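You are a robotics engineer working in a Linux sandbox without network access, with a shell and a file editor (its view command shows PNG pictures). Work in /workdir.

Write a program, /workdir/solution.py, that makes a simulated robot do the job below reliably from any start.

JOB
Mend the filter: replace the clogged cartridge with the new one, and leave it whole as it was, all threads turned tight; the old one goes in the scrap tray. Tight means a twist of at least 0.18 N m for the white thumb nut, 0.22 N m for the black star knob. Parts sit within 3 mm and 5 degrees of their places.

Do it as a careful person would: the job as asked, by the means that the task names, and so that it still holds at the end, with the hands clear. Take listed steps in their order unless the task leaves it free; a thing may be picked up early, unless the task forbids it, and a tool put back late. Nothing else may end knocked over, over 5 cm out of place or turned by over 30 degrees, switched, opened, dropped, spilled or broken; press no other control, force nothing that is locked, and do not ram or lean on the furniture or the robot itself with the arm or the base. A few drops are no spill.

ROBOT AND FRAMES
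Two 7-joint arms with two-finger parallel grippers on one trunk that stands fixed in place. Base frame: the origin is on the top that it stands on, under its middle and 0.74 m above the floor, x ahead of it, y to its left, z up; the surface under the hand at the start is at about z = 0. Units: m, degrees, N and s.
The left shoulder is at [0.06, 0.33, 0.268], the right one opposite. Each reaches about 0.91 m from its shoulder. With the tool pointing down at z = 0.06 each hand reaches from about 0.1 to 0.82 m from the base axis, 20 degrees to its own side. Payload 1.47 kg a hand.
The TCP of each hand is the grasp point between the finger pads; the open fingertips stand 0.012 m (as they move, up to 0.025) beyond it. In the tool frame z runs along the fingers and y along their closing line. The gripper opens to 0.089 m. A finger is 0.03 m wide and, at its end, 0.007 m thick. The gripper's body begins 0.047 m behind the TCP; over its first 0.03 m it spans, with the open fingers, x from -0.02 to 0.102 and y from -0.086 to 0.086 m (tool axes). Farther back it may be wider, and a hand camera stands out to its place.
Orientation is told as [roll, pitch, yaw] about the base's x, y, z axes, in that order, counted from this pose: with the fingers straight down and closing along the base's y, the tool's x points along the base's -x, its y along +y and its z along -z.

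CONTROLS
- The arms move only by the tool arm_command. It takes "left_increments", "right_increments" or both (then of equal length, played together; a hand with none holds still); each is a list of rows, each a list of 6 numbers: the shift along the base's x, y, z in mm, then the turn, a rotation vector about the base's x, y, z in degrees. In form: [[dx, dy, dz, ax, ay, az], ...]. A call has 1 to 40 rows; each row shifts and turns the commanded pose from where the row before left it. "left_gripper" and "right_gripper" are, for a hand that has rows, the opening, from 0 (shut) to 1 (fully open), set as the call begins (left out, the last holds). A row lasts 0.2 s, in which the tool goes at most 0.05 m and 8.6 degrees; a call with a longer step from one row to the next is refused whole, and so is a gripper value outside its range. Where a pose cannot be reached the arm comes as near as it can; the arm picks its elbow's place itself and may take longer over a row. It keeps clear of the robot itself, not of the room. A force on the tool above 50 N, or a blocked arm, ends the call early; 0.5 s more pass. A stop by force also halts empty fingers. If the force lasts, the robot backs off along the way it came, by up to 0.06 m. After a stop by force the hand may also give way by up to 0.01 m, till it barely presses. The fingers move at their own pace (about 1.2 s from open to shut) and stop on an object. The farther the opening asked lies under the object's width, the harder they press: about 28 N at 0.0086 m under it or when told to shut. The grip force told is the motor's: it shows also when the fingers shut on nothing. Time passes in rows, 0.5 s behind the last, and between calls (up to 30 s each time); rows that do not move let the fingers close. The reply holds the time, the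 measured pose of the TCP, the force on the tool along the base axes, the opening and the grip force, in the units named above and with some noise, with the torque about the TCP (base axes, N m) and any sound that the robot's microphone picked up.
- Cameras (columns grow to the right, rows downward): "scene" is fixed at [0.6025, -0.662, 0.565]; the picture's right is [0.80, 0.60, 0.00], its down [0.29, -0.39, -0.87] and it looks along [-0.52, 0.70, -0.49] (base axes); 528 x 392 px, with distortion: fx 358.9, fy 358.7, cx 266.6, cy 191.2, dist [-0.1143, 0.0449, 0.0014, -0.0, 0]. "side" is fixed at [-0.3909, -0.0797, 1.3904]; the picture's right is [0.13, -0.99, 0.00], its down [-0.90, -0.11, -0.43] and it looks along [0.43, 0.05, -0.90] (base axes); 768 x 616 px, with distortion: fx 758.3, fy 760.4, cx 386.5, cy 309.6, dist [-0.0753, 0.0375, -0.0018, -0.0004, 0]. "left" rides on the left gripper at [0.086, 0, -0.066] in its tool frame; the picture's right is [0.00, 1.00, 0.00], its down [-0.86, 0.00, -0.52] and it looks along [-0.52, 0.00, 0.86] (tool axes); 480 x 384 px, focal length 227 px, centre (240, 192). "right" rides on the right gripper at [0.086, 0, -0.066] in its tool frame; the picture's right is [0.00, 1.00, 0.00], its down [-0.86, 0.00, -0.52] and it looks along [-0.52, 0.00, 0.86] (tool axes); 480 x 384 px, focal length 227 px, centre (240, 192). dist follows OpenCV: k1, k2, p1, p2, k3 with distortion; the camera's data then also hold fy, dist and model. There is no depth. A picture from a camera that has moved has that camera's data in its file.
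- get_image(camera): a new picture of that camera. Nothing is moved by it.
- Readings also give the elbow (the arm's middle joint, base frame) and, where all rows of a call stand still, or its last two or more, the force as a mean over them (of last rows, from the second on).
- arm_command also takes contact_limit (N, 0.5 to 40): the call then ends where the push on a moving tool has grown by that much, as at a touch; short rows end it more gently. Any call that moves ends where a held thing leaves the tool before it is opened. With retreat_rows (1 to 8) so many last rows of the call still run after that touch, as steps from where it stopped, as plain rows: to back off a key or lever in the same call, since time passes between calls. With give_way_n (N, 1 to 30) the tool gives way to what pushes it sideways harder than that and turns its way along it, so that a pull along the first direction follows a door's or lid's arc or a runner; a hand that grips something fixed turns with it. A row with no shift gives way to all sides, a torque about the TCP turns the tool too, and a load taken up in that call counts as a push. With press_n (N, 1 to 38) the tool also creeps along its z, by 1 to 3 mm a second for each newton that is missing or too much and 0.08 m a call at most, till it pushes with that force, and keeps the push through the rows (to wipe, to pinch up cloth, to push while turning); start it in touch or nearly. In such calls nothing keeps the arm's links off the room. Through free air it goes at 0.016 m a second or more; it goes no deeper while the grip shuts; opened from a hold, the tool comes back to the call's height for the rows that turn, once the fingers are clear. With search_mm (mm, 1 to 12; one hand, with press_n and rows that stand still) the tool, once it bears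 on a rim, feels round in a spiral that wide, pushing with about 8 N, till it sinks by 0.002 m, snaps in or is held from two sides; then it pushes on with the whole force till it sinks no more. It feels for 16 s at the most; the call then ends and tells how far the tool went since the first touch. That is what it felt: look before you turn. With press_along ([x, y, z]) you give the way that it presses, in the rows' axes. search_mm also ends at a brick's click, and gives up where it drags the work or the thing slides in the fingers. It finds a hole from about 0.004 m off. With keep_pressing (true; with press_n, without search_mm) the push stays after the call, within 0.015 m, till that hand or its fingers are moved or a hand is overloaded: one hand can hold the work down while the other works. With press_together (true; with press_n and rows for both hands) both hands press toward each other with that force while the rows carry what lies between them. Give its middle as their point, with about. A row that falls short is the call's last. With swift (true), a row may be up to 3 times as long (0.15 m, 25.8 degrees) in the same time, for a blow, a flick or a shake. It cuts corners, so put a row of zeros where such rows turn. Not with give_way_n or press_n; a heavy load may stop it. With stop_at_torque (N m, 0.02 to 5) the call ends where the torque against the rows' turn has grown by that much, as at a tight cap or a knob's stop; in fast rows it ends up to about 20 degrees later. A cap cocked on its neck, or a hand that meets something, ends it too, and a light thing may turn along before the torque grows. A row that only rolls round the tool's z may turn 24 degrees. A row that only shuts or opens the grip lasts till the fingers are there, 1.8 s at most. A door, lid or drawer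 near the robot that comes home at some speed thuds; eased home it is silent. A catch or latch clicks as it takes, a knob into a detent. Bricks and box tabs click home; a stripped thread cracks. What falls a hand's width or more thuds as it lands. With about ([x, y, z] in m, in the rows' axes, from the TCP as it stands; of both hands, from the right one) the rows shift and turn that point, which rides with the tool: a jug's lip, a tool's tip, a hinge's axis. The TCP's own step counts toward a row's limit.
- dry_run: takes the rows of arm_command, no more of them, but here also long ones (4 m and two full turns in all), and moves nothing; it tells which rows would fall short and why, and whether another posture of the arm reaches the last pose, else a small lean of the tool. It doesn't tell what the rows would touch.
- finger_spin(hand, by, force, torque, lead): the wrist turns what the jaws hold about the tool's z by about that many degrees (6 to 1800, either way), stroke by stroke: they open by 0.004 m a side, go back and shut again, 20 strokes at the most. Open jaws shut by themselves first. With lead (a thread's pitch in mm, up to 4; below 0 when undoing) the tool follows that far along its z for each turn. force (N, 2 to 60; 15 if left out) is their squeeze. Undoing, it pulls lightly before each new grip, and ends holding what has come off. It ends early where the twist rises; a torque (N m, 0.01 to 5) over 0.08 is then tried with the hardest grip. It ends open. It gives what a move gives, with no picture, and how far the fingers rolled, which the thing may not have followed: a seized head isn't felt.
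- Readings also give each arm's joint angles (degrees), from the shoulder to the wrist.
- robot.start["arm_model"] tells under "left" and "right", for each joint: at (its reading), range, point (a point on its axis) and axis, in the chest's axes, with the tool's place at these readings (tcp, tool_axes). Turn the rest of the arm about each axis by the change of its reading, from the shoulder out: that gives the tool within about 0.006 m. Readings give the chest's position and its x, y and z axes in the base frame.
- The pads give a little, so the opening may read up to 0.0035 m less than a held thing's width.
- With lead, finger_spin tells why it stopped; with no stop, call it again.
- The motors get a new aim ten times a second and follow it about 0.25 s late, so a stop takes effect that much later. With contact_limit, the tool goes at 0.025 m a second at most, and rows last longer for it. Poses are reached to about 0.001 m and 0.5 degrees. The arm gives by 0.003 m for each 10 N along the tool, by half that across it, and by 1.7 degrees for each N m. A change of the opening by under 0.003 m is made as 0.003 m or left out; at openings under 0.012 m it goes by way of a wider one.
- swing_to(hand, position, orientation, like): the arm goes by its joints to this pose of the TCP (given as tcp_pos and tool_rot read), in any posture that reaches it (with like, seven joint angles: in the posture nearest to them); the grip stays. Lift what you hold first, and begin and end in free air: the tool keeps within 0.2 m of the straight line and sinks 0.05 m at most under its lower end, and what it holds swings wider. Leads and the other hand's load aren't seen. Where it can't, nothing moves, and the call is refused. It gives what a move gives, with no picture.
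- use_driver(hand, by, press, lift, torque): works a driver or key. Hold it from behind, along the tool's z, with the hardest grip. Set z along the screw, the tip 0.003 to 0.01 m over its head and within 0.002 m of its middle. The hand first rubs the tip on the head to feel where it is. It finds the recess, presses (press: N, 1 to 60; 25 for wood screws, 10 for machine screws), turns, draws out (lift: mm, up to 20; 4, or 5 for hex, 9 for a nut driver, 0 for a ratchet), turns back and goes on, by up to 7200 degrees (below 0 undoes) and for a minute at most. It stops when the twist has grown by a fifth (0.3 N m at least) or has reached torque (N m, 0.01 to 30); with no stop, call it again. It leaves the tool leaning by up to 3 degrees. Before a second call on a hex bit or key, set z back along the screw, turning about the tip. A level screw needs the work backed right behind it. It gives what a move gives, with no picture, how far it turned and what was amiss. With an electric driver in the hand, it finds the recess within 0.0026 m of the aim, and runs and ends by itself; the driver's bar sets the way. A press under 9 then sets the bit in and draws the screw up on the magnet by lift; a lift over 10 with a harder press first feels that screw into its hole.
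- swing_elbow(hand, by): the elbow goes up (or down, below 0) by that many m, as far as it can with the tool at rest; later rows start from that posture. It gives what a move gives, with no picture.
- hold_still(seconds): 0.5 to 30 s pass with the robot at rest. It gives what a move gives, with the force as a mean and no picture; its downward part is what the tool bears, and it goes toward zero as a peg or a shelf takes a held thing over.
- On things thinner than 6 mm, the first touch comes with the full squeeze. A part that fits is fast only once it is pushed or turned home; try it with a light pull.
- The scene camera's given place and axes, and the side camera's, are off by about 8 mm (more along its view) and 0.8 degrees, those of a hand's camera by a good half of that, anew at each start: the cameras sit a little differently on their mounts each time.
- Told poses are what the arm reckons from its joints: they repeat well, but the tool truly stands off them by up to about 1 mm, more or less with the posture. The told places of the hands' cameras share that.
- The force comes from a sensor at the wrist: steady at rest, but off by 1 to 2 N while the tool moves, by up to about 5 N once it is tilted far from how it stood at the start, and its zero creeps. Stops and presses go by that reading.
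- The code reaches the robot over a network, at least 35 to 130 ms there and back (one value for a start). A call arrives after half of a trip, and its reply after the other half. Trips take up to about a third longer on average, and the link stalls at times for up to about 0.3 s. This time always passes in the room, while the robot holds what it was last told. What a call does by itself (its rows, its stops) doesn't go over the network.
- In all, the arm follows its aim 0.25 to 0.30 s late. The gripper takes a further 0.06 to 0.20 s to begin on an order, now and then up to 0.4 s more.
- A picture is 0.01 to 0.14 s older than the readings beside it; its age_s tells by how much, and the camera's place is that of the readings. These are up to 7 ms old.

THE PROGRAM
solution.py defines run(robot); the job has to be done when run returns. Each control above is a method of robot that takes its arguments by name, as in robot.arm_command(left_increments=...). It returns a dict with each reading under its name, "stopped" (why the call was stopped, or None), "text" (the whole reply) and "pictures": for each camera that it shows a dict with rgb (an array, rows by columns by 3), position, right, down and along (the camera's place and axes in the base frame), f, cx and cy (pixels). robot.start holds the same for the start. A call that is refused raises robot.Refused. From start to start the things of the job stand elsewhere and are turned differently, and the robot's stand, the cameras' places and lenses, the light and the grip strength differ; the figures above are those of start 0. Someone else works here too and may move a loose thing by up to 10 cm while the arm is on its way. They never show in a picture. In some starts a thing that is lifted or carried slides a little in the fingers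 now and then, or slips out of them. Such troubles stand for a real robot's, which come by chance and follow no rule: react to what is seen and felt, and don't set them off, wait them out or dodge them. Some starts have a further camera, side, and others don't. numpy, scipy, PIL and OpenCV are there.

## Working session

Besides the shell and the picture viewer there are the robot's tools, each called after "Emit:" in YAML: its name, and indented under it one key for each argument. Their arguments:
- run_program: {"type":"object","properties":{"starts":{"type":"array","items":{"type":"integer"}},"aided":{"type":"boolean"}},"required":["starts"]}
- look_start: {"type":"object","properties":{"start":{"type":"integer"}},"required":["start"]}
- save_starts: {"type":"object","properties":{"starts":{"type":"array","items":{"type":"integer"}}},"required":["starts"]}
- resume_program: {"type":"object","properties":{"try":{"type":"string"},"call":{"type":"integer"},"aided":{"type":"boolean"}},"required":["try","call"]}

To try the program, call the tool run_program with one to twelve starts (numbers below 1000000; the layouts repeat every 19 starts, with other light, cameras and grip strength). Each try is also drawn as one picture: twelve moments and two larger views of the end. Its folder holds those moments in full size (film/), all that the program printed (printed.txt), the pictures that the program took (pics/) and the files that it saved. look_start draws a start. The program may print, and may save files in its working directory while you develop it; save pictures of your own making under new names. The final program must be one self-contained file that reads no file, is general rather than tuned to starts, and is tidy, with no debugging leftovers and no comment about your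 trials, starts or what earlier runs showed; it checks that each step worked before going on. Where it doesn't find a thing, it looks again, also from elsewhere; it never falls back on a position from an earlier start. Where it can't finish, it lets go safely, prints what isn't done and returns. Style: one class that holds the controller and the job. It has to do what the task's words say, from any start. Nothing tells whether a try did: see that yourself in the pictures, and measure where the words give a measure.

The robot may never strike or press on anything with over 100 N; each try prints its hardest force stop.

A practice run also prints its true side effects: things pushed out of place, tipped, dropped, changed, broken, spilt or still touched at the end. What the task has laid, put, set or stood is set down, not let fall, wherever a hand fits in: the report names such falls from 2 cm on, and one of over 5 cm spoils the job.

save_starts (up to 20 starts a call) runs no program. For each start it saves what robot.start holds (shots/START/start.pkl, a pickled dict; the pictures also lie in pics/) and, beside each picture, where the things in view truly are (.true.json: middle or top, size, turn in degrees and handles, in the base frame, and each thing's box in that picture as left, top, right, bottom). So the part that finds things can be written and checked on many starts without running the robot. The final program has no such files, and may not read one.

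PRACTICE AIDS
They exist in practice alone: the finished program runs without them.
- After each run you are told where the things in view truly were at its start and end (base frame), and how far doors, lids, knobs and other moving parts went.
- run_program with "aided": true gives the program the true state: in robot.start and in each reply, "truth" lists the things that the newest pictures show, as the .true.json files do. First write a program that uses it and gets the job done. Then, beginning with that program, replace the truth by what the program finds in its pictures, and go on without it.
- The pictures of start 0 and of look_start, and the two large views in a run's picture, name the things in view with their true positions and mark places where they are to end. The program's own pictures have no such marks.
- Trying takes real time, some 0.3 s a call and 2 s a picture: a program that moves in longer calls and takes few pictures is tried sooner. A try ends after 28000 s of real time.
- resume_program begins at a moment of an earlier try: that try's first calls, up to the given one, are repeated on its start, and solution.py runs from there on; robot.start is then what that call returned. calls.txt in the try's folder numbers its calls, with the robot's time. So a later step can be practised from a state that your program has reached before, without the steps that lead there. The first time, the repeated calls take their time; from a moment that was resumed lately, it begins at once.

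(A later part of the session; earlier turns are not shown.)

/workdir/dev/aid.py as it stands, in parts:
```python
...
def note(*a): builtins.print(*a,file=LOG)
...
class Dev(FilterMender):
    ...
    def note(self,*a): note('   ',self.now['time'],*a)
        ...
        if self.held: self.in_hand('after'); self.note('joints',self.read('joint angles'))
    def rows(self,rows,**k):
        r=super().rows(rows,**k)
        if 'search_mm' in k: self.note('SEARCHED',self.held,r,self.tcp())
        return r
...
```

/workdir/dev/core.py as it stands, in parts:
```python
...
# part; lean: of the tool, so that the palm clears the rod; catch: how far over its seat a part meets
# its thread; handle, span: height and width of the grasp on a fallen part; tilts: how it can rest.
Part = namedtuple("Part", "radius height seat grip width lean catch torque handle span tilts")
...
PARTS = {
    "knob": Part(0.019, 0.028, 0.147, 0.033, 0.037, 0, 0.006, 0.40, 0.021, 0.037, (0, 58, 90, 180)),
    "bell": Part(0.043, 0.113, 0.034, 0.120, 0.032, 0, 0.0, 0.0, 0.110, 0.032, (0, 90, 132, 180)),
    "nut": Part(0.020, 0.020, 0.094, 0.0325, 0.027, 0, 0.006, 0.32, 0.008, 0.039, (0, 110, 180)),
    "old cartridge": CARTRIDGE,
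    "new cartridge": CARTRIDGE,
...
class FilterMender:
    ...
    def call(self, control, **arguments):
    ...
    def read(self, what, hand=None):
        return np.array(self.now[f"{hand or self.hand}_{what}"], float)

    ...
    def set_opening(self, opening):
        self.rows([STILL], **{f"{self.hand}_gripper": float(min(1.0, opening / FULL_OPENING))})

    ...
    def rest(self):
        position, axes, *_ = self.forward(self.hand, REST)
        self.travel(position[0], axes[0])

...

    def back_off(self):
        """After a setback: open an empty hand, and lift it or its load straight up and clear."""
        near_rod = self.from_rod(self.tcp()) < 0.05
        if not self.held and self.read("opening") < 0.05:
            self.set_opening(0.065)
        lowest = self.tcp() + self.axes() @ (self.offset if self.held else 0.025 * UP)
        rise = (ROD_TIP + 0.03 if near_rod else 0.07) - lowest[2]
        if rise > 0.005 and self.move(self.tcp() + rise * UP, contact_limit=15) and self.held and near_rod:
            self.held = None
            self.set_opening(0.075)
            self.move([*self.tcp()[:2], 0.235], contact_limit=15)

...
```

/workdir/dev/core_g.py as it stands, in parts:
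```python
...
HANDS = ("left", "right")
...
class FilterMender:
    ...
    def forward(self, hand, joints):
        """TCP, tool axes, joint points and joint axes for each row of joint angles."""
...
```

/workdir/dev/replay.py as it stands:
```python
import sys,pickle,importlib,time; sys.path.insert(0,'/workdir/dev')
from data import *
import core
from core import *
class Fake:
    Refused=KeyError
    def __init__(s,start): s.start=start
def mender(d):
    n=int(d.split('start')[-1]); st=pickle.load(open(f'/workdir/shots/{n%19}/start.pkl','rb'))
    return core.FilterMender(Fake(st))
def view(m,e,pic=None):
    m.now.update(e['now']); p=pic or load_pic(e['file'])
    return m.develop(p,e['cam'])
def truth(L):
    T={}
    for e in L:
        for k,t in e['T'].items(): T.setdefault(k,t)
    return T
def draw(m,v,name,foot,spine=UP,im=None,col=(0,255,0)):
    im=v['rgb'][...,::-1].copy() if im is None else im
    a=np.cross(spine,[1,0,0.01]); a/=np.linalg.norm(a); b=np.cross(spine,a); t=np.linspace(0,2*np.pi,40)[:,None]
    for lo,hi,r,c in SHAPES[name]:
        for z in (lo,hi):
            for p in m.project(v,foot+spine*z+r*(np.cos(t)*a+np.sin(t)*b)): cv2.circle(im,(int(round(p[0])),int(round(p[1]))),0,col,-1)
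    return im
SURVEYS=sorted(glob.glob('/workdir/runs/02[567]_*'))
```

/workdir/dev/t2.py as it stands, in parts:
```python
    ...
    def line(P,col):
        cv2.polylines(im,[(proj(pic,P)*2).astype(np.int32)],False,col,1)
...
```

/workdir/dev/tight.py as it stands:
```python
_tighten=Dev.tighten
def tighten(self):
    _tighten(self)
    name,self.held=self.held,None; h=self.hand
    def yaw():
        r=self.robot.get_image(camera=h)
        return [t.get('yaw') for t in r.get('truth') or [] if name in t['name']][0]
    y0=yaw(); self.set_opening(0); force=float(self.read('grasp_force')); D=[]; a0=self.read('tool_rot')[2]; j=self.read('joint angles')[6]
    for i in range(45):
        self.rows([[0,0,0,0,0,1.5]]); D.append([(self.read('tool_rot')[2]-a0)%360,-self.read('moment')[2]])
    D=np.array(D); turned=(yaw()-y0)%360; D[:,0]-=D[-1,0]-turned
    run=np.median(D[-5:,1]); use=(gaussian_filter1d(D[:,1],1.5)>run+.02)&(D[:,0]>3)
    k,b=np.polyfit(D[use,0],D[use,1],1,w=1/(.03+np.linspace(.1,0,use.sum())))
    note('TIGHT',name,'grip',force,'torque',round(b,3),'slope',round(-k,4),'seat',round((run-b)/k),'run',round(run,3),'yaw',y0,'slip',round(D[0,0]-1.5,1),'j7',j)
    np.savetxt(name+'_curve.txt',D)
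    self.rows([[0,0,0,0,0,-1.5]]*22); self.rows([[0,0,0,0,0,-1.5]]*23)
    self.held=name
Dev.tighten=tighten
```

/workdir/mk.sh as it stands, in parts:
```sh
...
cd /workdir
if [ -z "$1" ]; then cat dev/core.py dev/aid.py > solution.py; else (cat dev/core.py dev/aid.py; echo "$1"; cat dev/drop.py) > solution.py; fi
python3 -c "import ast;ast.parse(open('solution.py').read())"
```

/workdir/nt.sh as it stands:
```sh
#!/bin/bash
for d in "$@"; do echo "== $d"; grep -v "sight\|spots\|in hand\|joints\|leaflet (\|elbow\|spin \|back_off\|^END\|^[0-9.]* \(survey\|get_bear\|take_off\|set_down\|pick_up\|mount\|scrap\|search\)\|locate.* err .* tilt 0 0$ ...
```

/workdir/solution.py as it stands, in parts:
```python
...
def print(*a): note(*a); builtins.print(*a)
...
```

Emit:
run_program:
  starts: [69,71,72,76,77,78,79,82,83,84,87,88]
  aided: true

```text
start 69: the program ran to its end; ended at 1206 s after 345 calls; force stops 0; side effects: none; picture: runs/046_start69/film.png
truly, at the start (base frame, m): cartridge middle [0.282, -0.193, 0.03], turned -70.0 degrees; clear filter bell middle [0.22, -0.03, 0.091], turned -90.0 degrees; white thumb nut middle [0.22, -0.03, 0.104], turned -90.0 degrees; black star knob middle [0.22, -0.03, 0.161], turned -90.0 degrees; clogged cartridge middle [0.22, -0.03, 0.064], turned -90.0 degrees; filter scrap top [0.24, 0.305, 0.004], turned -90.0 degrees; leaflet middle [0.459, -0.321, 0.133], turned -97.0 degrees; scrap tray middle [0.24, 0.305, 0.015], turned -90.0 degrees
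truly, at the end (base frame, m): cartridge middle [0.22, -0.03, 0.064], turned 160.0 degrees; clear filter bell middle [0.221, -0.03, 0.091], turned -86.0 degrees; white thumb nut middle [0.22, -0.03, 0.104], turned 68.0 degrees; black star knob middle [0.22, -0.03, 0.161], turned 54.0 degrees; clogged cartridge middle [0.245, 0.309, 0.034], turned -60.0 degrees; filter scrap top [0.24, 0.305, 0.004], turned -90.0 degrees

start 71: the program ran to its end; ended at 1229 s after 369 calls; force stops 0; side effects: none; picture: runs/046_start71/film.png
truly, at the start (base frame, m): cartridge middle [0.142, -0.152, 0.03], turned 112.0 degrees; clear filter bell middle [0.22, -0.03, 0.091], turned -90.0 degrees; white thumb nut middle [0.22, -0.03, 0.104], turned -90.0 degrees; black star knob middle [0.22, -0.03, 0.161], turned -90.0 degrees; clogged cartridge middle [0.22, -0.03, 0.064], turned -90.0 degrees; filter scrap top [0.24, 0.305, 0.004], turned -90.0 degrees; leaflet middle [0.488, -0.201, 0.133], turned -90.0 degrees
truly, at the end (base frame, m): cartridge middle [0.22, -0.031, 0.064], turned 23.0 degrees; clear filter bell middle [0.22, -0.03, 0.091], turned -171.0 degrees; white thumb nut middle [0.22, -0.03, 0.104], turned 81.0 degrees; black star knob middle [0.22, -0.03, 0.161], turned 58.0 degrees; clogged cartridge middle [0.247, 0.303, 0.034], turned -29.0 degrees; filter scrap top [0.24, 0.305, 0.004], turned -90.0 degrees

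start 72: the program ran to its end; ended at 1191 s after 341 calls; force stops 0; side effects: none; picture: runs/046_start72/film.png
truly, at the start (base frame, m): cartridge middle [0.285, -0.182, 0.03], turned -16.0 degrees; clear filter bell middle [0.22, -0.03, 0.091], turned -90.0 degrees; white thumb nut middle [0.22, -0.03, 0.104], turned -90.0 degrees; black star knob middle [0.22, -0.03, 0.161], turned -90.0 degrees; clogged cartridge middle [0.22, -0.03, 0.064], turned -90.0 degrees; filter scrap top [0.24, 0.305, 0.004], turned -90.0 degrees; leaflet middle [0.445, -0.264, 0.133], turned -94.0 degrees
truly, at the end (base frame, m): cartridge middle [0.22, -0.03, 0.064], turned -145.0 degrees; clear filter bell middle [0.221, -0.03, 0.091], turned -83.0 degrees; white thumb nut middle [0.22, -0.03, 0.104], turned 82.0 degrees; black star knob middle [0.22, -0.03, 0.161], turned 54.0 degrees; clogged cartridge middle [0.247, 0.31, 0.034], turned -70.0 degrees; filter scrap top [0.24, 0.305, 0.004], turned -90.0 degrees

start 76: the program ran to its end; ended at 1154 s after 348 calls; force stops 0; side effects: none; picture: runs/046_start76/film.png
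truly, at the start (base frame, m): cartridge middle [0.094, -0.097, 0.03], turned -177.0 degrees; clear filter bell middle [0.22, -0.03, 0.091], turned -90.0 degrees; white thumb nut middle [0.22, -0.03, 0.104], turned -90.0 degrees; black star knob middle [0.22, -0.03, 0.161], turned -90.0 degrees; clogged cartridge middle [0.22, -0.03, 0.064], turned -90.0 degrees; filter scrap top [0.24, 0.305, 0.004], turned -90.0 degrees; leaflet middle [0.468, -0.165, 0.133], turned -90.0 degrees; scrap tray middle [0.24, 0.305, 0.015], turned -90.0 degrees
truly, at the end (base frame, m): cartridge middle [0.22, -0.03, 0.064], turned 123.0 degrees; clear filter bell middle [0.22, -0.031, 0.091], turned -89.0 degrees; white thumb nut middle [0.22, -0.03, 0.104], turned 80.0 degrees; black star knob middle [0.22, -0.03, 0.161], turned 47.0 degrees; clogged cartridge middle [0.247, 0.308, 0.034], turned -30.0 degrees; filter scrap top [0.24, 0.305, 0.004], turned -90.0 degrees

start 77: the program ran to its end; ended at 1174 s after 339 calls; force stops 0; side effects: none; picture: runs/046_start77/film.png
truly, at the start (base frame, m): cartridge middle [0.256, -0.177, 0.03], turned 70.0 degrees; clear filter bell middle [0.22, -0.03, 0.091], turned -90.0 degrees; white thumb nut middle [0.22, -0.03, 0.104], turned -90.0 degrees; black star knob middle [0.22, -0.03, 0.161], turned -90.0 degrees; clogged cartridge middle [0.22, -0.03, 0.064], turned -90.0 degrees; filter scrap top [0.24, 0.305, 0.004], turned -90.0 degrees; leaflet middle [0.481, -0.262, 0.133], turned -86.0 degrees
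truly, at the end (base frame, m): cartridge middle [0.22, -0.03, 0.064], turned 37.0 degrees; clear filter bell middle [0.22, -0.031, 0.091], turned -86.0 degrees; white thumb nut middle [0.22, -0.03, 0.104], turned 58.0 degrees; black star knob middle [0.22, -0.03, 0.161], turned 58.0 degrees; clogged cartridge middle [0.244, 0.314, 0.034], turned -45.0 degrees; filter scrap top [0.24, 0.305, 0.004], turned -90.0 degrees

start 78: the program ran to its end; ended at 1199 s after 359 calls; force stops 0; side effects: none; picture: runs/046_start78/film.png
truly, at the start (base frame, m): cartridge middle [0.238, -0.319, 0.03], turned 156.0 degrees; clear filter bell middle [0.22, -0.03, 0.091], turned -90.0 degrees; white thumb nut middle [0.22, -0.03, 0.104], turned -90.0 degrees; black star knob middle [0.22, -0.03, 0.161], turned -90.0 degrees; clogged cartridge middle [0.22, -0.03, 0.064], turned -90.0 degrees; filter scrap top [0.24, 0.305, 0.004], turned -90.0 degrees; leaflet middle [0.47, -0.115, 0.133], turned -94.0 degrees
truly, at the end (base frame, m): cartridge middle [0.22, -0.031, 0.064], turned 56.0 degrees; clear filter bell middle [0.22, -0.031, 0.091], turned -49.0 degrees; white thumb nut middle [0.22, -0.03, 0.104], turned 80.0 degrees; black star knob middle [0.22, -0.03, 0.161], turned 58.0 degrees; clogged cartridge middle [0.246, 0.304, 0.034], turned -20.0 degrees; filter scrap top [0.24, 0.305, 0.004], turned -90.0 degrees

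start 79: the program ran to its end; ended at 1195 s after 368 calls; force stops 0; side effects: none; picture: runs/046_start79/film.png
truly, at the start (base frame, m): cartridge middle [0.182, -0.316, 0.03], turned 140.0 degrees; clear filter bell middle [0.22, -0.03, 0.091], turned -90.0 degrees; white thumb nut middle [0.22, -0.03, 0.104], turned -90.0 degrees; black star knob middle [0.22, -0.03, 0.161], turned -90.0 degrees; clogged cartridge middle [0.22, -0.03, 0.064], turned -90.0 degrees; filter scrap top [0.24, 0.305, 0.004], turned -90.0 degrees; leaflet middle [0.462, -0.34, 0.133], turned -108.0 degrees
truly, at the end (base frame, m): cartridge middle [0.22, -0.03, 0.064], turned -169.0 degrees; clear filter bell middle [0.22, -0.029, 0.091], turned -45.0 degrees; white thumb nut middle [0.22, -0.03, 0.104], turned 124.0 degrees; black star knob middle [0.22, -0.03, 0.161], turned 100.0 degrees; clogged cartridge middle [0.244, 0.309, 0.034], turned -30.0 degrees; filter scrap top [0.24, 0.305, 0.004], turned -90.0 degrees

start 82: the program ran to its end; ended at 1233 s after 375 calls; force stops 0; side effects: none; picture: runs/046_start82/film.png
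truly, at the start (base frame, m): cartridge middle [0.255, -0.208, 0.03], turned -50.0 degrees; clear filter bell middle [0.22, -0.03, 0.091], turned -90.0 degrees; white thumb nut middle [0.22, -0.03, 0.104], turned -90.0 degrees; black star knob middle [0.22, -0.03, 0.161], turned -90.0 degrees; clogged cartridge middle [0.22, -0.03, 0.064], turned -90.0 degrees; filter scrap top [0.24, 0.305, 0.004], turned -90.0 degrees; leaflet middle [0.464, -0.34, 0.133], turned -82.0 degrees; scrap tray middle [0.24, 0.305, 0.015], turned -90.0 degrees
truly, at the end (base frame, m): cartridge middle [0.22, -0.03, 0.064], turned -179.0 degrees; clear filter bell middle [0.219, -0.03, 0.091], turned -79.0 degrees; white thumb nut middle [0.22, -0.03, 0.104], turned 80.0 degrees; black star knob middle [0.22, -0.03, 0.161], turned 60.0 degrees; clogged cartridge middle [0.244, 0.308, 0.034], turned -50.0 degrees; filter scrap top [0.24, 0.305, 0.004], turned -90.0 degrees

start 83: the program ran to its end; ended at 1200 s after 355 calls; force stops 0; side effects: none; picture: runs/046_start83/film.png
truly, at the start (base frame, m): cartridge middle [0.193, -0.249, 0.03], turned -59.0 degrees; clear filter bell middle [0.22, -0.03, 0.091], turned -90.0 degrees; white thumb nut middle [0.22, -0.03, 0.104], turned -90.0 degrees; black star knob middle [0.22, -0.03, 0.161], turned -90.0 degrees; clogged cartridge middle [0.22, -0.03, 0.064], turned -90.0 degrees; filter scrap top [0.24, 0.305, 0.004], turned -90.0 degrees; leaflet middle [0.481, -0.198, 0.133], turned -96.0 degrees; scrap tray middle [0.24, 0.305, 0.015], turned -90.0 degrees
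truly, at the end (base frame, m): cartridge middle [0.22, -0.031, 0.064], turned -155.0 degrees; clear filter bell middle [0.221, -0.03, 0.091], turned -85.0 degrees; white thumb nut middle [0.22, -0.03, 0.104], turned 80.0 degrees; black star knob middle [0.22, -0.03, 0.161], turned 60.0 degrees; clogged cartridge middle [0.247, 0.306, 0.034], turned -30.0 degrees; filter scrap top [0.24, 0.305, 0.004], turned -90.0 degrees

start 84: the program ran to its end; ended at 1151 s after 345 calls; force stops 0; side effects: none; picture: runs/046_start84/film.png
truly, at the start (base frame, m): cartridge middle [0.265, -0.12, 0.03], turned -121.0 degrees; clear filter bell middle [0.22, 0.02, 0.091], turned -90.0 degrees; white thumb nut middle [0.22, 0.02, 0.104], turned -90.0 degrees; black star knob middle [0.22, 0.02, 0.161], turned -90.0 degrees; clogged cartridge middle [0.22, 0.02, 0.064], turned -90.0 degrees; filter scrap top [0.24, 0.355, 0.004], turned -90.0 degrees; leaflet middle [0.493, -0.199, 0.133], turned -104.0 degrees; scrap tray middle [0.24, 0.355, 0.015], turned -90.0 degrees
truly, at the end (base frame, m): cartridge middle [0.22, 0.019, 0.064], turned -121.0 degrees; clear filter bell middle [0.22, 0.02, 0.091], turned -89.0 degrees; white thumb nut middle [0.22, 0.02, 0.104], turned 74.0 degrees; black star knob middle [0.22, 0.02, 0.161], turned 55.0 degrees; clogged cartridge middle [0.243, 0.351, 0.034], turned -58.0 degrees; filter scrap top [0.24, 0.355, 0.004], turned -90.0 degrees

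start 87: the program ran to its end; ended at 1332 s after 428 calls; force stops 0; side effects: none; picture: runs/046_start87/film.png
truly, at the start (base frame, m): cartridge middle [0.271, -0.145, 0.03], turned -101.0 degrees; clear filter bell middle [0.22, -0.03, 0.091], turned -90.0 degrees; white thumb nut middle [0.22, -0.03, 0.104], turned -90.0 degrees; black star knob middle [0.22, -0.03, 0.161], turned -90.0 degrees; clogged cartridge middle [0.22, -0.03, 0.064], turned -90.0 degrees; filter scrap top [0.24, 0.305, 0.004], turned -90.0 degrees; leaflet middle [0.504, -0.178, 0.133], turned -103.0 degrees
truly, at the end (base frame, m): cartridge middle [0.22, -0.031, 0.064], turned -112.0 degrees; clear filter bell middle [0.221, -0.03, 0.091], turned 114.0 degrees; white thumb nut middle [0.22, -0.03, 0.104], turned 83.0 degrees; black star knob middle [0.22, -0.03, 0.161], turned 55.0 degrees; clogged cartridge middle [0.246, 0.305, 0.034], turned -80.0 degrees; filter scrap top [0.24, 0.305, 0.004], turned -90.0 degrees

start 88: the program ran to its end; ended at 1200 s after 363 calls; force stops 0; side effects: none; picture: runs/046_start88/film.png
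truly, at the start (base frame, m): cartridge middle [0.282, -0.193, 0.03], turned -70.0 degrees; clear filter bell middle [0.22, -0.03, 0.091], turned -90.0 degrees; white thumb nut middle [0.22, -0.03, 0.104], turned -90.0 degrees; black star knob middle [0.22, -0.03, 0.161], turned -90.0 degrees; clogged cartridge middle [0.22, -0.03, 0.064], turned -90.0 degrees; filter scrap top [0.24, 0.305, 0.004], turned -90.0 degrees; leaflet middle [0.459, -0.321, 0.133], turned -97.0 degrees
truly, at the end (base frame, m): cartridge middle [0.22, -0.03, 0.064], turned 170.0 degrees; clear filter bell middle [0.221, -0.031, 0.091], turned -90.0 degrees; white thumb nut middle [0.22, -0.03, 0.104], turned -104.0 degrees; black star knob middle [0.22, -0.03, 0.161], turned 52.0 degrees; clogged cartridge middle [0.241, 0.303, 0.034], turned -60.0 degrees; filter scrap top [0.24, 0.305, 0.004], turned -90.0 degrees
```

```bash
cd /workdir && grep -h TIGHT runs/046_*/notes.txt | sort -k2,2 -s | cut -c7-; W=175 ./nt.sh runs/046_* | grep -v "STOPPED stopped in row 3\|TIGHT\|SEARCHED\|LONG PLAN" | sed 's/stopped in row 3 (.* hand): it sank.*//; s/ \+/ /g' | cut -c1-150
```

```text
knob grip 24.9 torque 0.317 slope 0.0049 seat 56 run 0.04 yaw 52.0 slip -4.4 j7 6.4
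knob grip 27.0 torque 0.363 slope 0.0074 seat 45 run 0.03 yaw 56.0 slip -2.3 j7 11.1
knob grip 27.5 torque 0.489 slope 0.0082 seat 51 run 0.07 yaw 50.0 slip -2.3 j7 7.2
knob grip 27.8 torque 0.281 slope 0.006 seat 47 run 0.0 yaw 46.0 slip -1.3 j7 0.4
knob grip 26.8 torque 0.385 slope 0.0069 seat 50 run 0.04 yaw 55.0 slip -2.4 j7 11.0
knob grip 27.4 torque 0.308 slope 0.0054 seat 50 run 0.04 yaw 55.0 slip -2.4 j7 10.5
knob grip 26.3 torque 0.166 slope 0.004 seat 39 run 0.01 yaw 97.0 slip 0.0 j7 23.1
knob grip 27.6 torque 0.296 slope 0.0057 seat 45 run 0.04 yaw 59.0 slip -1.1 j7 14.8
knob grip 27.1 torque 0.2 slope 0.003 seat 57 run 0.03 yaw 59.0 slip -1.9 j7 13.9
knob grip 26.3 torque 0.275 slope 0.0051 seat 46 run 0.04 yaw 56.0 slip -4.2 j7 19.7
knob grip 26.8 torque 0.319 slope 0.0051 seat 54 run 0.04 yaw 51.0 slip -2.3 j7 7.1
knob grip 28.1 torque 0.357 slope 0.0065 seat 51 run 0.02 yaw 50.0 slip -2.5 j7 5.0
nut grip 25.1 torque 0.278 slope 0.0111 seat 24 run 0.01 yaw 66.0 slip -1.0 j7 22.1
nut grip 28.1 torque 0.241 slope 0.0072 seat 29 run 0.03 yaw 80.0 slip -1.0 j7 37.0
nut grip 27.6 torque 0.244 slope 0.0064 seat 30 run 0.05 yaw 81.0 slip -0.9 j7 38.3
nut grip 28.1 torque 0.262 slope 0.0072 seat 34 run 0.02 yaw 78.0 slip -1.1 j7 35.3
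nut grip 28.1 torque 0.22 slope 0.0062 seat 31 run 0.03 yaw 57.0 slip -1.1 j7 14.3
nut grip 27.8 torque 0.27 slope 0.0073 seat 31 run 0.04 yaw 79.0 slip -1.0 j7 36.4
nut grip 27.0 torque 0.128 slope 0.0036 seat 35 run 0.0 yaw 122.0 slip -1.0 j7 115.8
nut grip 27.5 torque 0.239 slope 0.0072 seat 29 run 0.03 yaw 79.0 slip -1.7 j7 35.7
nut grip 27.9 torque 0.175 slope 0.0028 seat 62 run 0.0 yaw 80.0 slip -0.9 j7 37.6
nut grip 25.7 torque 0.243 slope 0.0073 seat 30 run 0.02 yaw 73.0 slip -0.1 j7 23.2
nut grip 27.8 torque 0.292 slope 0.0111 seat 23 run 0.04 yaw 83.0 slip -1.2 j7 40.6
nut grip 27.7 torque 0.223 slope 0.0046 seat 47 run 0.01 yaw -107.0 slip -0.4 j7 31.6
== runs/046_start69
 915.5 SLID after bell [ 0.3 -0.3 3.7] 0
== runs/046_start71
 890.0 MOVED clear filter bell [0.47, 0.12, 0.057] [0.563, 0.105, 0.057] 0 tcp [0.4702 0.1192 0.1597]
 890.0 locate bell [0.03] [0.563, 0.105, 0.057] 0
TROUBLE pick_up the bell is not where it should be
 917.5 examine bell [0.5621 0.1027 0.103 ] [313.09 0.47] [0.5632 0.1042 0.0009] [0. 0. 1.] tilt 0 [[0.563, 0.105, 0.057], 0]
 917.5 FOUND bell [0.5632 0.1042 0.0009] [0. 0. 1.] err [ 0.2 -0.8 0.4] tilt 0 0
== runs/046_start72
 888.5 SLID after bell [-0.7 -0.3 5.5] 0
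== runs/046_start76
 313.5 swing off [ 66. -14. 0. 132. -0. 63. -4.] [ 63.6 -14.4 2.4 131.7 0.5 62.8 -4.3] 0.002077209033399736
== runs/046_start77
 515.3 SLID before nut [ 0.5 0.3 -3.5] 1
 524.7 SLID after nut [ 0.7 -0.2 -4.5] 0
== runs/046_start78
 882.0 MOVED clear filter bell [0.394, 0.194, 0.057] [0.354, 0.159, 0.057] 0 tcp [0.3935 0.1943 0.1598]
 882.0 locate bell [0.22] [0.354, 0.159, 0.057] 0
TROUBLE pick_up the bell is not where it should be
 897.6 examine bell [0.3528 0.1596 0.103 ] [282.3 0.43] [0.3542 0.1586 0.0004] [-0. 0. 1.] tilt 0 [[0.354, 0.159, 0.057], 0]
 897.6 FOUND bell [0.3542 0.1586 0.0004] [-0. 0. 1.] err [ 0.2 -0.4 -0.1] tilt 0 0
== runs/046_start79
 871.0 MOVED clear filter bell [0.445, 0.019, 0.057] [0.484, -0.032, 0.057] 0 tcp [0.4466 0.0192 0.1601]
 871.0 locate bell [0.25] [0.484, -0.032, 0.057] 0
TROUBLE pick_up the bell is not where it should be
 888.7 examine bell [ 0.4838 -0.0309 0.103 ] [284.16 0.44] [ 0.4844 -0.0327 -0.0011] [0. 0. 1.] tilt 0 [[0.484, -0.032, 0.057], 0]
 888.7 FOUND bell [ 0.4844 -0.0327 -0.0011] [0. 0. 1.] err [ 0.4 -0.7 -1.6] tilt 0 0
== runs/046_start82
 886.1 MOVED clear filter bell [0.42, -0.03, 0.057] [0.508, -0.018, 0.057] 0 tcp [ 0.4196 -0.0305 0.1594]
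 886.1 locate bell [0.04] [0.508, -0.018, 0.057] 0
TROUBLE pick_up the bell is not where it should be
 919.5 examine bell [ 0.507 -0.0208 0.103 ] [302.5 0.46] [ 0.5084 -0.0184 0.0004] [0. 0. 1.] tilt 0 [[0.508, -0.018, 0.057], 0]
 919.5 FOUND bell [ 0.5084 -0.0184 0.0004] [0. 0. 1.] err [ 0.4 -0.4 -0.1] tilt 0 0
== runs/046_start83
 289.2 CALL FAILED arm_command the bell slipped out of the fingers [ 0.2194 -0.0305 0.1877] None
TROUBLE take_off the bell slipped out of the fingers
 297.5 examine rod bell [216.99 0.43] [ 0.2191 -0.0303 0.0341] [0.22, -0.03, 0.091] 0
 297.5 FOUND bell [ 0.2194 -0.0305 0.0341] [0. 0. 1.] err [-0.6 -0.5 -0.4] tilt 0 0
== runs/046_start84
== runs/046_start87
 336.9 SLID after bell [0.4 0.7 6.9] 0
 905.7 SLID before bell [-0.9 0.4 7.4] 0
 908.8 CALL FAILED arm_command the bell slipped out of the fingers [0.3898 0.0673 0.2385] thud
TROUBLE mount the bell slipped out of the fingers
 930.3 examine bell [0.4796 0.1987 0.0193] [220.46 0.38] [0.422 0.1112 0.0436] [0.59 0.81 0. ] tilt 90 [[0.456, 0.156, 0.043], 90]
 930.3 FOUND bell [0.422 0.1112 0.0436] [0.5916 0.8062 0. ] err [-0.5 0.8 0.6] tilt 90 90
 946.0 locate bell [0.43] err [-0. 2.1 0.6] tilt 90 90
 950.8 locate bell [0.41, 0.43] err [-0. 2.2 0.6] tilt 90 90
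 983.8 SLID after bell [-2.1 0.2 3.2] 1
 1006.2 examine bell [ 0.2392 -0.2567 0.103 ] [293.53 0.45] [ 0.2416 -0.2561 -0.0003] [-0. -0. 1.] tilt 0 [[0.241, -0.256, 0.057], 0]
 1006.2 FOUND bell [ 0.2416 -0.2561 -0.0003] [-0. -0. 1.] err [ 0.6 -0.1 -0.8] tilt 0 0
== runs/046_start88
 621.9 MOVED white thumb nut [0.369, -0.005, 0.01] [0.32, 0.033, 0.01] 0 tcp [ 0.3692 -0.0047 0.0728]
 621.9 locate nut [0.02] [0.32, 0.033, 0.01] 0
TROUBLE pick_up the nut is not where it should be
 647.4 examine nut [0.3206 0.0328 0.012 ] [296.63 0.5 ] [0.3199 0.0339 0.0004] [ 0. -0. 1.] tilt 0 [[0.32, 0.033, 0.01], 0]
 647.4 FOUND nut [0.3199 0.0339 0.0004] [ 0. -0. 1.] err [-0.1 0.9 0.4] tilt 0 0
```

```bash
cd /workdir && cat > dev/p_curve.py <<'E'
import numpy as np,glob,sys,cv2
ds=sorted(glob.glob('runs/'+sys.argv[1])); W,H=300,170
im=np.full((H*((len(ds)+3)//4),W*4,3),255,np.uint8)
for i,d in enumerate(ds):
    x0,y0=i%4*W,i//4*H
    P=lambda a,t:(int(x0+25+a*3.8),int(y0+H-30-t*240))
    for t in (0,.1,.2,.3,.4,.5): cv2.line(im,P(0,t),P(70,t),(215,215,215) if t else (0,0,0)); cv2.putText(im,str(t)[1:],(x0,P(0,t)[1]),0,.35,(0,0,0))
    for a in range(0,71,10): cv2.line(im,P(a,0),P(a,.5),(225,225,225))
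    cv2.putText(im,d[-7:],(x0+200,y0+20),0,.5,(0,0,0))
    for n,c in (('nut',(255,0,0)),('knob',(0,0,255))):
        try: D=np.loadtxt(f'{d}/{n}_curve.txt')
        except OSError: continue
        cv2.polylines(im,[np.array([P(a,np.clip(t,-.1,.55)) for a,t in D[:,:2]])],False,c,1,cv2.LINE_AA)
cv2.imwrite('v/curves.png',im)
E
python3 dev/p_curve.py '046_*'
```

```text
(no output)
```

View /workdir/v/curves.png

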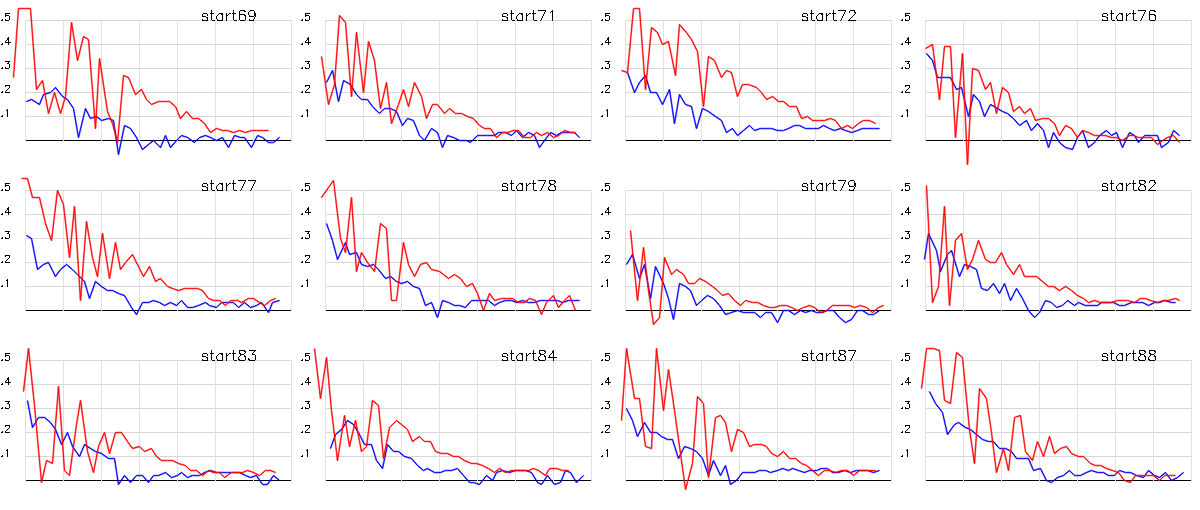

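```bash
cd /workdir && cat > dev/measure.py <<'E'
import numpy as np, json
def run(robot):
    s=robot.start
    h=min(('left','right'),key=lambda h:s[h+'_tcp_pos'][2])
    nut=s[h+'_tcp_pos'][2]<.15
    def go(rows,**k): return robot.arm_command(**{h+'_increments':rows},**k)
    def yaw():
        r=robot.get_image(camera=h)
        return [t.get('yaw') for t in r.get('truth') or [] if ('nut' if nut else 'knob') in t['name']][0]
    print('nut' if nut else 'knob',yaw(),s[h+'_joint angles'][6])
    go([[0]*6],**{h+'_gripper':0.0})
    for k in range(5):
        v=[]
        for i in range(10):
            r=go([[0,0,0,0,0,-1.0]]); v.append(r[h+'_moment'][2])
            if r.get('heard') or r['stopped']: print(i,r.get('heard'),r['stopped'])
        print(k,yaw(),np.mean(v).round(2),np.median(v).round(2),np.std(v).round(2),r[h+'_joint angles'][6],r[h+'_contact_force'])
    for t in (.5,.6,.8,1.2):
        r=robot.finger_spin(hand=h,by=90,lead=1.0,force=20,torque=t); print(t,r['stopped'],r.get('heard'),yaw())
E
cp dev/measure.py solution.py
```

```text
(no output)
```

Emit:
resume_program:
  try: "runs/039_start68"
  call: 172
  aided: true

```text
start 68: the program ran to its end; ended at 931 s after 65 calls; force stops 0; side effects: none; picture: runs/047_start68/film.png
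truly, at the start (base frame, m): cartridge middle [0.271, -0.145, 0.03], turned -101.0 degrees; clear filter bell middle [0.22, -0.03, 0.091], turned -90.0 degrees; white thumb nut middle [0.22, -0.03, 0.104], turned -90.0 degrees; black star knob middle [0.22, -0.03, 0.161], turned -90.0 degrees; clogged cartridge middle [0.22, -0.03, 0.064], turned -90.0 degrees; filter scrap top [0.24, 0.305, 0.004], turned -90.0 degrees; leaflet middle [0.504, -0.178, 0.133], turned -103.0 degrees
truly, at the end (base frame, m): cartridge middle [0.22, -0.03, 0.064], turned -112.0 degrees; clear filter bell middle [0.444, 0.146, 0.057], turned -45.0 degrees; white thumb nut middle [0.22, -0.03, 0.104], turned 69.0 degrees; black star knob middle [0.345, 0.12, 0.014], turned 125.0 degrees; clogged cartridge middle [0.245, 0.304, 0.034], turned -84.0 degrees; filter scrap top [0.24, 0.305, 0.004], turned -90.0 degrees; leaflet middle [0.504, -0.178, 0.133], turned -103.0 degrees; scrap tray middle [0.24, 0.305, 0.015], turned -90.0 degrees
nut 79.0 37.0
0 73.0 0.35 0.36 0.07 27.6 [-0.4, -0.8, 0.1]
1 71.0 0.38 0.4 0.07 18.3 [0.4, -0.5, 0.0]
2 71.0 0.26 0.28 0.05 7.9 [0.4, -0.5, -0.1]
3 71.0 0.19 0.2 0.11 -1.3 [1.5, -3.2, -0.1]
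4 70.0 0.38 0.4 0.09 -11.2 [-1.7, -1.9, -0.1]
0.5 None None 70.0
0.6 None None 69.0
0.8 None None 69.0
1.2 None None 69.0
```

Emit:
resume_program:
  try: "runs/039_start68"
  call: 230
  aided: true

```text
start 68: the program ran to its end; ended at 1180 s after 65 calls; force stops 0; side effects: none; picture: runs/048_start68/film.png
truly, at the start (base frame, m): cartridge middle [0.271, -0.145, 0.03], turned -101.0 degrees; clear filter bell middle [0.22, -0.03, 0.091], turned -90.0 degrees; white thumb nut middle [0.22, -0.03, 0.104], turned -90.0 degrees; black star knob middle [0.22, -0.03, 0.161], turned -90.0 degrees; clogged cartridge middle [0.22, -0.03, 0.064], turned -90.0 degrees; filter scrap top [0.24, 0.305, 0.004], turned -90.0 degrees; leaflet middle [0.504, -0.178, 0.133], turned -103.0 degrees
truly, at the end (base frame, m): cartridge middle [0.22, -0.03, 0.064], turned -112.0 degrees; clear filter bell middle [0.22, -0.029, 0.091], turned -85.0 degrees; white thumb nut middle [0.22, -0.03, 0.104], turned 79.0 degrees; black star knob middle [0.22, -0.03, 0.161], turned 38.0 degrees; clogged cartridge middle [0.245, 0.304, 0.034], turned -84.0 degrees; filter scrap top [0.24, 0.305, 0.004], turned -90.0 degrees; leaflet middle [0.504, -0.178, 0.133], turned -103.0 degrees; scrap tray middle [0.24, 0.305, 0.015], turned -90.0 degrees
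knob 61.0 16.0
0 55.0 0.55 0.59 0.14 7.7 [0.5, -1.6, -0.2]
1 48.0 0.51 0.45 0.28 -1.9 [0.1, -2.2, -4.1]
2 44.0 0.74 0.82 0.18 -11.3 [-0.3, 1.6, -2.8]
3 42.0 0.72 0.73 0.06 -21.5 [0.6, -0.7, -4.3]
4 41.0 0.51 0.52 0.11 -31.2 [-0.4, 2.9, -0.3]
0.5 the twist at the wrist rose to the torque asked for None 41.0
0.6 the twist at the wrist rose to the torque asked for None 41.0
0.8 None None 40.0
1.2 it turns too hard, or the strokes slip, at about 0.93 N m None 38.0
```

```bash
cd /workdir/dev && cat > t_desc.py <<'E'
from replay import *
out={'nut':[],'knob':[]}
for d in sorted(glob.glob('/workdir/runs/03[589]_*')+glob.glob('/workdir/runs/046_*')):
    try: M=np.loadtxt(d+'/moves.txt')
    except OSError: continue
    m=mender(d); T=[float(l.split()[1]) for l in open(d+'/calls.txt') if 'finger_spin' in l]
    idx=[int(np.abs(M[:,0]-t).argmin()) for t in T]; groups=np.split(idx,np.where(np.diff(idx)>1)[0]+1)
    for g in groups:
        h=HANDS[int(M[g[0],1])]; z=m.forward(h,M[[g[0]-1,*g],2:])[0][:,2]*1000
        if z[-1]<z[0]: out['nut' if z[0]<160 else 'knob'].append((round(z[0]-z[-1],1),round(z[0]-z[1],1),len(g),round(z[-1])))
for k,v in out.items(): v=np.array(v); print(k,len(v),'descent',np.sort(v[:,0])[[0,1,2,len(v)//2,-2,-1]],'first call',v[:,1].min(),v[:,1].max(),'calls',np.bincount(v[:,2].astype(int)),'end z',v[:,3].min(),v[:,3].max())
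E
OMP_NUM_THREADS=1 python3 t_desc.py
```

```text
nut 36 descent [3.  3.2 3.4 6.4 7.9 7.9] first call 1.0 4.0 calls [ 0  0  0 36] end z 124.0 129.0
knob 35 descent [0.8 2.6 2.8 5.  6.6 6.9] first call 0.9 3.5 calls [ 0  0  0 35] end z 179.0 186.0
```

```bash
cd /workdir && python3 - <<'E'
p='dev/core.py'; s=open(p).read()
old=s[s.index('    def tighten(self):'):s.index('    def back_off(self):')]
new='''    def tighten(self):
        """Spin the part down its thread until it resists, and prove it; resistance in the first turns is a jam."""
        name, self.held = self.held, None
        self.last_seen[name] = self.places["filter"]
        for count in range(5):
            stopped = self.call("finger_spin", hand=self.hand, by=1800, lead=1.0, force=20,
                                torque=1.8 * PARTS[name].torque)["stopped"]
            if stopped:
                break
        if count == 0 or not self.bears(1.4 * PARTS[name].torque):
            raise RuntimeError(f"the {name} does not turn tight: {stopped}")
        self.held = name

    def bears(self, torque):
        """Grip and turn on, degree by degree, until the twist stays over a torque; single readings jitter."""
        zero, twists = self.read("moment")[2], []
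        self.set_opening(0)
        for _ in range(45):
            if self.rows([[0, 0, 0, 0, 0, -1.0]]):
                break
            twists.append(self.read("moment")[2] - zero)
            if len(twists) >= 12 and np.mean(twists[-12:]) > torque:
                return True
        return False

'''
s=s.replace(old,new)
s=s.replace('0.006, 0.40, 0.021','0.006, 0.22, 0.021').replace('0.006, 0.32, 0.008','0.006, 0.18, 0.008')
s=s.replace('''# its thread; handle, span: height and width of the grasp on a fallen part; tilts: how it can rest.''','''# its thread; torque: what counts as tight; handle, span: height and width of the grasp on a fallen
# part; tilts: how it can rest.''')
open(p,'w').write(s)
p='dev/aid.py'; s=open(p).read()
s=s.replace('''    def rows(self,rows,**k):
        r=super().rows(rows,**k)
''','''    def bears(self,t):
        self.tw=[]; z=self.read('moment')[2]; r=super().bears(t); self.note('PROOF',round(t,2),r,len(self.tw)-1,'mean',round(np.mean(self.tw[-12:])-z,2),'zero',z,'grip',self.read('grasp_force')); return r
    tw=[]
    def rows(self,rows,**k):
        r=super().rows(rows,**k); self.tw=self.tw[-60:]+[self.read('moment')[2]]
''')
open(p,'w').write(s)
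E
sed -i 's/for i in range(45):/for i in range(56):/; s/self.rows(\[\[0,0,0,0,0,-1.5\]\]\*22); self.rows(\[\[0,0,0,0,0,-1.5\]\]\*23)/self.rows([[0,0,0,0,0,-1.5]]*28); self.rows([[0,0,0,0,0,-1.5]]*28)/' dev/tight.py
grep -n "torque" dev/core.py; cat dev/core.py dev/aid.py dev/tight.py > solution.py && python3 -c "import ast;ast.parse(open('solution.py').read())"
```

```text
31:# its thread; torque: what counts as tight; handle, span: height and width of the grasp on a fallen
33:Part = namedtuple("Part", "radius height seat grip width lean catch torque handle span tilts")
1135:                                torque=1.8 * PARTS[name].torque)["stopped"]
1138:        if count == 0 or not self.bears(1.4 * PARTS[name].torque):
1142:    def bears(self, torque):
1143:        """Grip and turn on, degree by degree, until the twist stays over a torque; single readings jitter."""
1150:            if len(twists) >= 12 and np.mean(twists[-12:]) > torque:
```

Emit:
run_program:
  starts: [79,83,69,84,90,91,92,99]
  aided: true

```text
start 79: the program ran to its end; ended at 1348 s after 453 calls; force stops 0; side effects: none; picture: runs/049_start79/film.png
truly, at the start (base frame, m): cartridge middle [0.182, -0.316, 0.03], turned 140.0 degrees; clear filter bell middle [0.22, -0.03, 0.091], turned -90.0 degrees; white thumb nut middle [0.22, -0.03, 0.104], turned -90.0 degrees; black star knob middle [0.22, -0.03, 0.161], turned -90.0 degrees; clogged cartridge middle [0.22, -0.03, 0.064], turned -90.0 degrees; filter scrap top [0.24, 0.305, 0.004], turned -90.0 degrees; leaflet middle [0.462, -0.34, 0.133], turned -108.0 degrees
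truly, at the end (base frame, m): cartridge middle [0.22, -0.031, 0.064], turned -169.0 degrees; clear filter bell middle [0.219, -0.031, 0.091], turned -43.0 degrees; white thumb nut middle [0.22, -0.03, 0.104], turned 42.0 degrees; black star knob middle [0.22, -0.03, 0.161], turned 80.0 degrees; clogged cartridge middle [0.245, 0.309, 0.034], turned -29.0 degrees; filter scrap top [0.24, 0.305, 0.004], turned -90.0 degrees

start 83: the program ran to its end; ended at 1223 s after 389 calls; force stops 0; side effects: none; picture: runs/049_start83/film.png
truly, at the start (base frame, m): cartridge middle [0.193, -0.249, 0.03], turned -59.0 degrees; clear filter bell middle [0.22, -0.03, 0.091], turned -90.0 degrees; white thumb nut middle [0.22, -0.03, 0.104], turned -90.0 degrees; black star knob middle [0.22, -0.03, 0.161], turned -90.0 degrees; clogged cartridge middle [0.22, -0.03, 0.064], turned -90.0 degrees; filter scrap top [0.24, 0.305, 0.004], turned -90.0 degrees; leaflet middle [0.481, -0.198, 0.133], turned -96.0 degrees; scrap tray middle [0.24, 0.305, 0.015], turned -90.0 degrees
truly, at the end (base frame, m): cartridge middle [0.22, -0.03, 0.064], turned -159.0 degrees; clear filter bell middle [0.22, -0.031, 0.091], turned -87.0 degrees; white thumb nut middle [0.22, -0.03, 0.104], turned 31.0 degrees; black star knob middle [0.22, -0.03, 0.161], turned 46.0 degrees; clogged cartridge middle [0.247, 0.307, 0.034], turned -30.0 degrees; filter scrap top [0.24, 0.305, 0.004], turned -90.0 degrees

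start 69: the program ran to its end; ended at 1238 s after 388 calls; force stops 0; side effects: none; picture: runs/049_start69/film.png
truly, at the start (base frame, m): cartridge middle [0.282, -0.193, 0.03], turned -70.0 degrees; clear filter bell middle [0.22, -0.03, 0.091], turned -90.0 degrees; white thumb nut middle [0.22, -0.03, 0.104], turned -90.0 degrees; black star knob middle [0.22, -0.03, 0.161], turned -90.0 degrees; clogged cartridge middle [0.22, -0.03, 0.064], turned -90.0 degrees; filter scrap top [0.24, 0.305, 0.004], turned -90.0 degrees; leaflet middle [0.459, -0.321, 0.133], turned -97.0 degrees; scrap tray middle [0.24, 0.305, 0.015], turned -90.0 degrees
truly, at the end (base frame, m): cartridge middle [0.22, -0.03, 0.064], turned 160.0 degrees; clear filter bell middle [0.22, -0.029, 0.091], turned -86.0 degrees; white thumb nut middle [0.22, -0.03, 0.104], turned 75.0 degrees; black star knob middle [0.22, -0.03, 0.161], turned 53.0 degrees; clogged cartridge middle [0.246, 0.309, 0.034], turned -60.0 degrees; filter scrap top [0.24, 0.305, 0.004], turned -90.0 degrees

start 84: the program ran to its end; ended at 1209 s after 403 calls; force stops 0; side effects: none; picture: runs/049_start84/film.png
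truly, at the start (base frame, m): cartridge middle [0.265, -0.12, 0.03], turned -121.0 degrees; clear filter bell middle [0.22, 0.02, 0.091], turned -90.0 degrees; white thumb nut middle [0.22, 0.02, 0.104], turned -90.0 degrees; black star knob middle [0.22, 0.02, 0.161], turned -90.0 degrees; clogged cartridge middle [0.22, 0.02, 0.064], turned -90.0 degrees; filter scrap top [0.24, 0.355, 0.004], turned -90.0 degrees; leaflet middle [0.493, -0.199, 0.133], turned -104.0 degrees; scrap tray middle [0.24, 0.355, 0.015], turned -90.0 degrees
truly, at the end (base frame, m): cartridge middle [0.22, 0.02, 0.064], turned -121.0 degrees; clear filter bell middle [0.22, 0.021, 0.091], turned -94.0 degrees; white thumb nut middle [0.22, 0.02, 0.104], turned 67.0 degrees; black star knob middle [0.22, 0.02, 0.161], turned 56.0 degrees; clogged cartridge middle [0.242, 0.35, 0.034], turned -50.0 degrees; filter scrap top [0.24, 0.355, 0.004], turned -90.0 degrees

start 90: the program ran to its end; ended at 1313 s after 407 calls; force stops 0; side effects: none; picture: runs/049_start90/film.png
truly, at the start (base frame, m): cartridge middle [0.142, -0.152, 0.03], turned 112.0 degrees; clear filter bell middle [0.22, -0.03, 0.091], turned -90.0 degrees; white thumb nut middle [0.22, -0.03, 0.104], turned -90.0 degrees; black star knob middle [0.22, -0.03, 0.161], turned -90.0 degrees; clogged cartridge middle [0.22, -0.03, 0.064], turned -90.0 degrees; filter scrap top [0.24, 0.305, 0.004], turned -90.0 degrees; leaflet middle [0.488, -0.201, 0.133], turned -90.0 degrees
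truly, at the end (base frame, m): cartridge middle [0.22, -0.03, 0.064], turned 23.0 degrees; clear filter bell middle [0.22, -0.03, 0.091], turned -172.0 degrees; white thumb nut middle [0.22, -0.03, 0.104], turned 72.0 degrees; black star knob middle [0.22, -0.03, 0.161], turned 44.0 degrees; clogged cartridge middle [0.248, 0.305, 0.034], turned -30.0 degrees; filter scrap top [0.24, 0.305, 0.004], turned -90.0 degrees

start 91: the program ran to its end; ended at 1269 s after 391 calls; force stops 0; side effects: none; picture: runs/049_start91/film.png
truly, at the start (base frame, m): cartridge middle [0.285, -0.182, 0.03], turned -16.0 degrees; clear filter bell middle [0.22, -0.03, 0.091], turned -90.0 degrees; white thumb nut middle [0.22, -0.03, 0.104], turned -90.0 degrees; black star knob middle [0.22, -0.03, 0.161], turned -90.0 degrees; clogged cartridge middle [0.22, -0.03, 0.064], turned -90.0 degrees; filter scrap top [0.24, 0.305, 0.004], turned -90.0 degrees; leaflet middle [0.445, -0.264, 0.133], turned -94.0 degrees
truly, at the end (base frame, m): cartridge middle [0.22, -0.03, 0.064], turned -145.0 degrees; clear filter bell middle [0.221, -0.031, 0.091], turned -89.0 degrees; white thumb nut middle [0.22, -0.03, 0.104], turned -108.0 degrees; black star knob middle [0.22, -0.03, 0.161], turned 52.0 degrees; clogged cartridge middle [0.243, 0.306, 0.034], turned -75.0 degrees; filter scrap top [0.24, 0.305, 0.004], turned -90.0 degrees

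start 92: the program ran to its end; ended at 1296 s after 412 calls; force stops 0; side effects: none; picture: runs/049_start92/film.png
truly, at the start (base frame, m): cartridge middle [0.371, -0.173, 0.03], turned 163.0 degrees; clear filter bell middle [0.247, -0.078, 0.091], turned -45.0 degrees; white thumb nut middle [0.247, -0.078, 0.104], turned -45.0 degrees; black star knob middle [0.247, -0.078, 0.161], turned -45.0 degrees; clogged cartridge middle [0.247, -0.078, 0.064], turned -45.0 degrees; filter scrap top [0.025, 0.173, 0.004], turned -45.0 degrees; leaflet middle [0.468, 0.04, 0.133], turned -46.0 degrees
truly, at the end (base frame, m): cartridge middle [0.248, -0.078, 0.064], turned 103.0 degrees; clear filter bell middle [0.247, -0.078, 0.091], turned -46.0 degrees; white thumb nut middle [0.247, -0.078, 0.104], turned 3.0 degrees; black star knob middle [0.247, -0.078, 0.161], turned -42.0 degrees; clogged cartridge middle [0.025, 0.176, 0.034], turned -35.0 degrees; filter scrap top [0.025, 0.173, 0.004], turned -45.0 degrees

start 99: the program ran to its end; ended at 1286 s after 393 calls; force stops 0; side effects: none; picture: runs/049_start99/film.png
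truly, at the start (base frame, m): cartridge middle [0.248, 0.069, 0.03], turned 3.0 degrees; clear filter bell middle [0.177, -0.064, 0.091], turned 135.0 degrees; white thumb nut middle [0.177, -0.064, 0.104], turned 135.0 degrees; black star knob middle [0.177, -0.064, 0.161], turned 135.0 degrees; clogged cartridge middle [0.177, -0.064, 0.064], turned 135.0 degrees; filter scrap top [0.4, -0.315, 0.004], turned 135.0 degrees; scrap tray middle [0.4, -0.315, 0.015], turned 135.0 degrees
truly, at the end (base frame, m): cartridge middle [0.177, -0.064, 0.064], turned -57.0 degrees; clear filter bell middle [0.177, -0.064, 0.091], turned 135.0 degrees; white thumb nut middle [0.177, -0.064, 0.104], turned 104.0 degrees; black star knob middle [0.177, -0.064, 0.161], turned -137.0 degrees; clogged cartridge middle [0.398, -0.313, 0.034], turned -121.0 degrees; filter scrap top [0.4, -0.315, 0.004], turned 135.0 degrees
```

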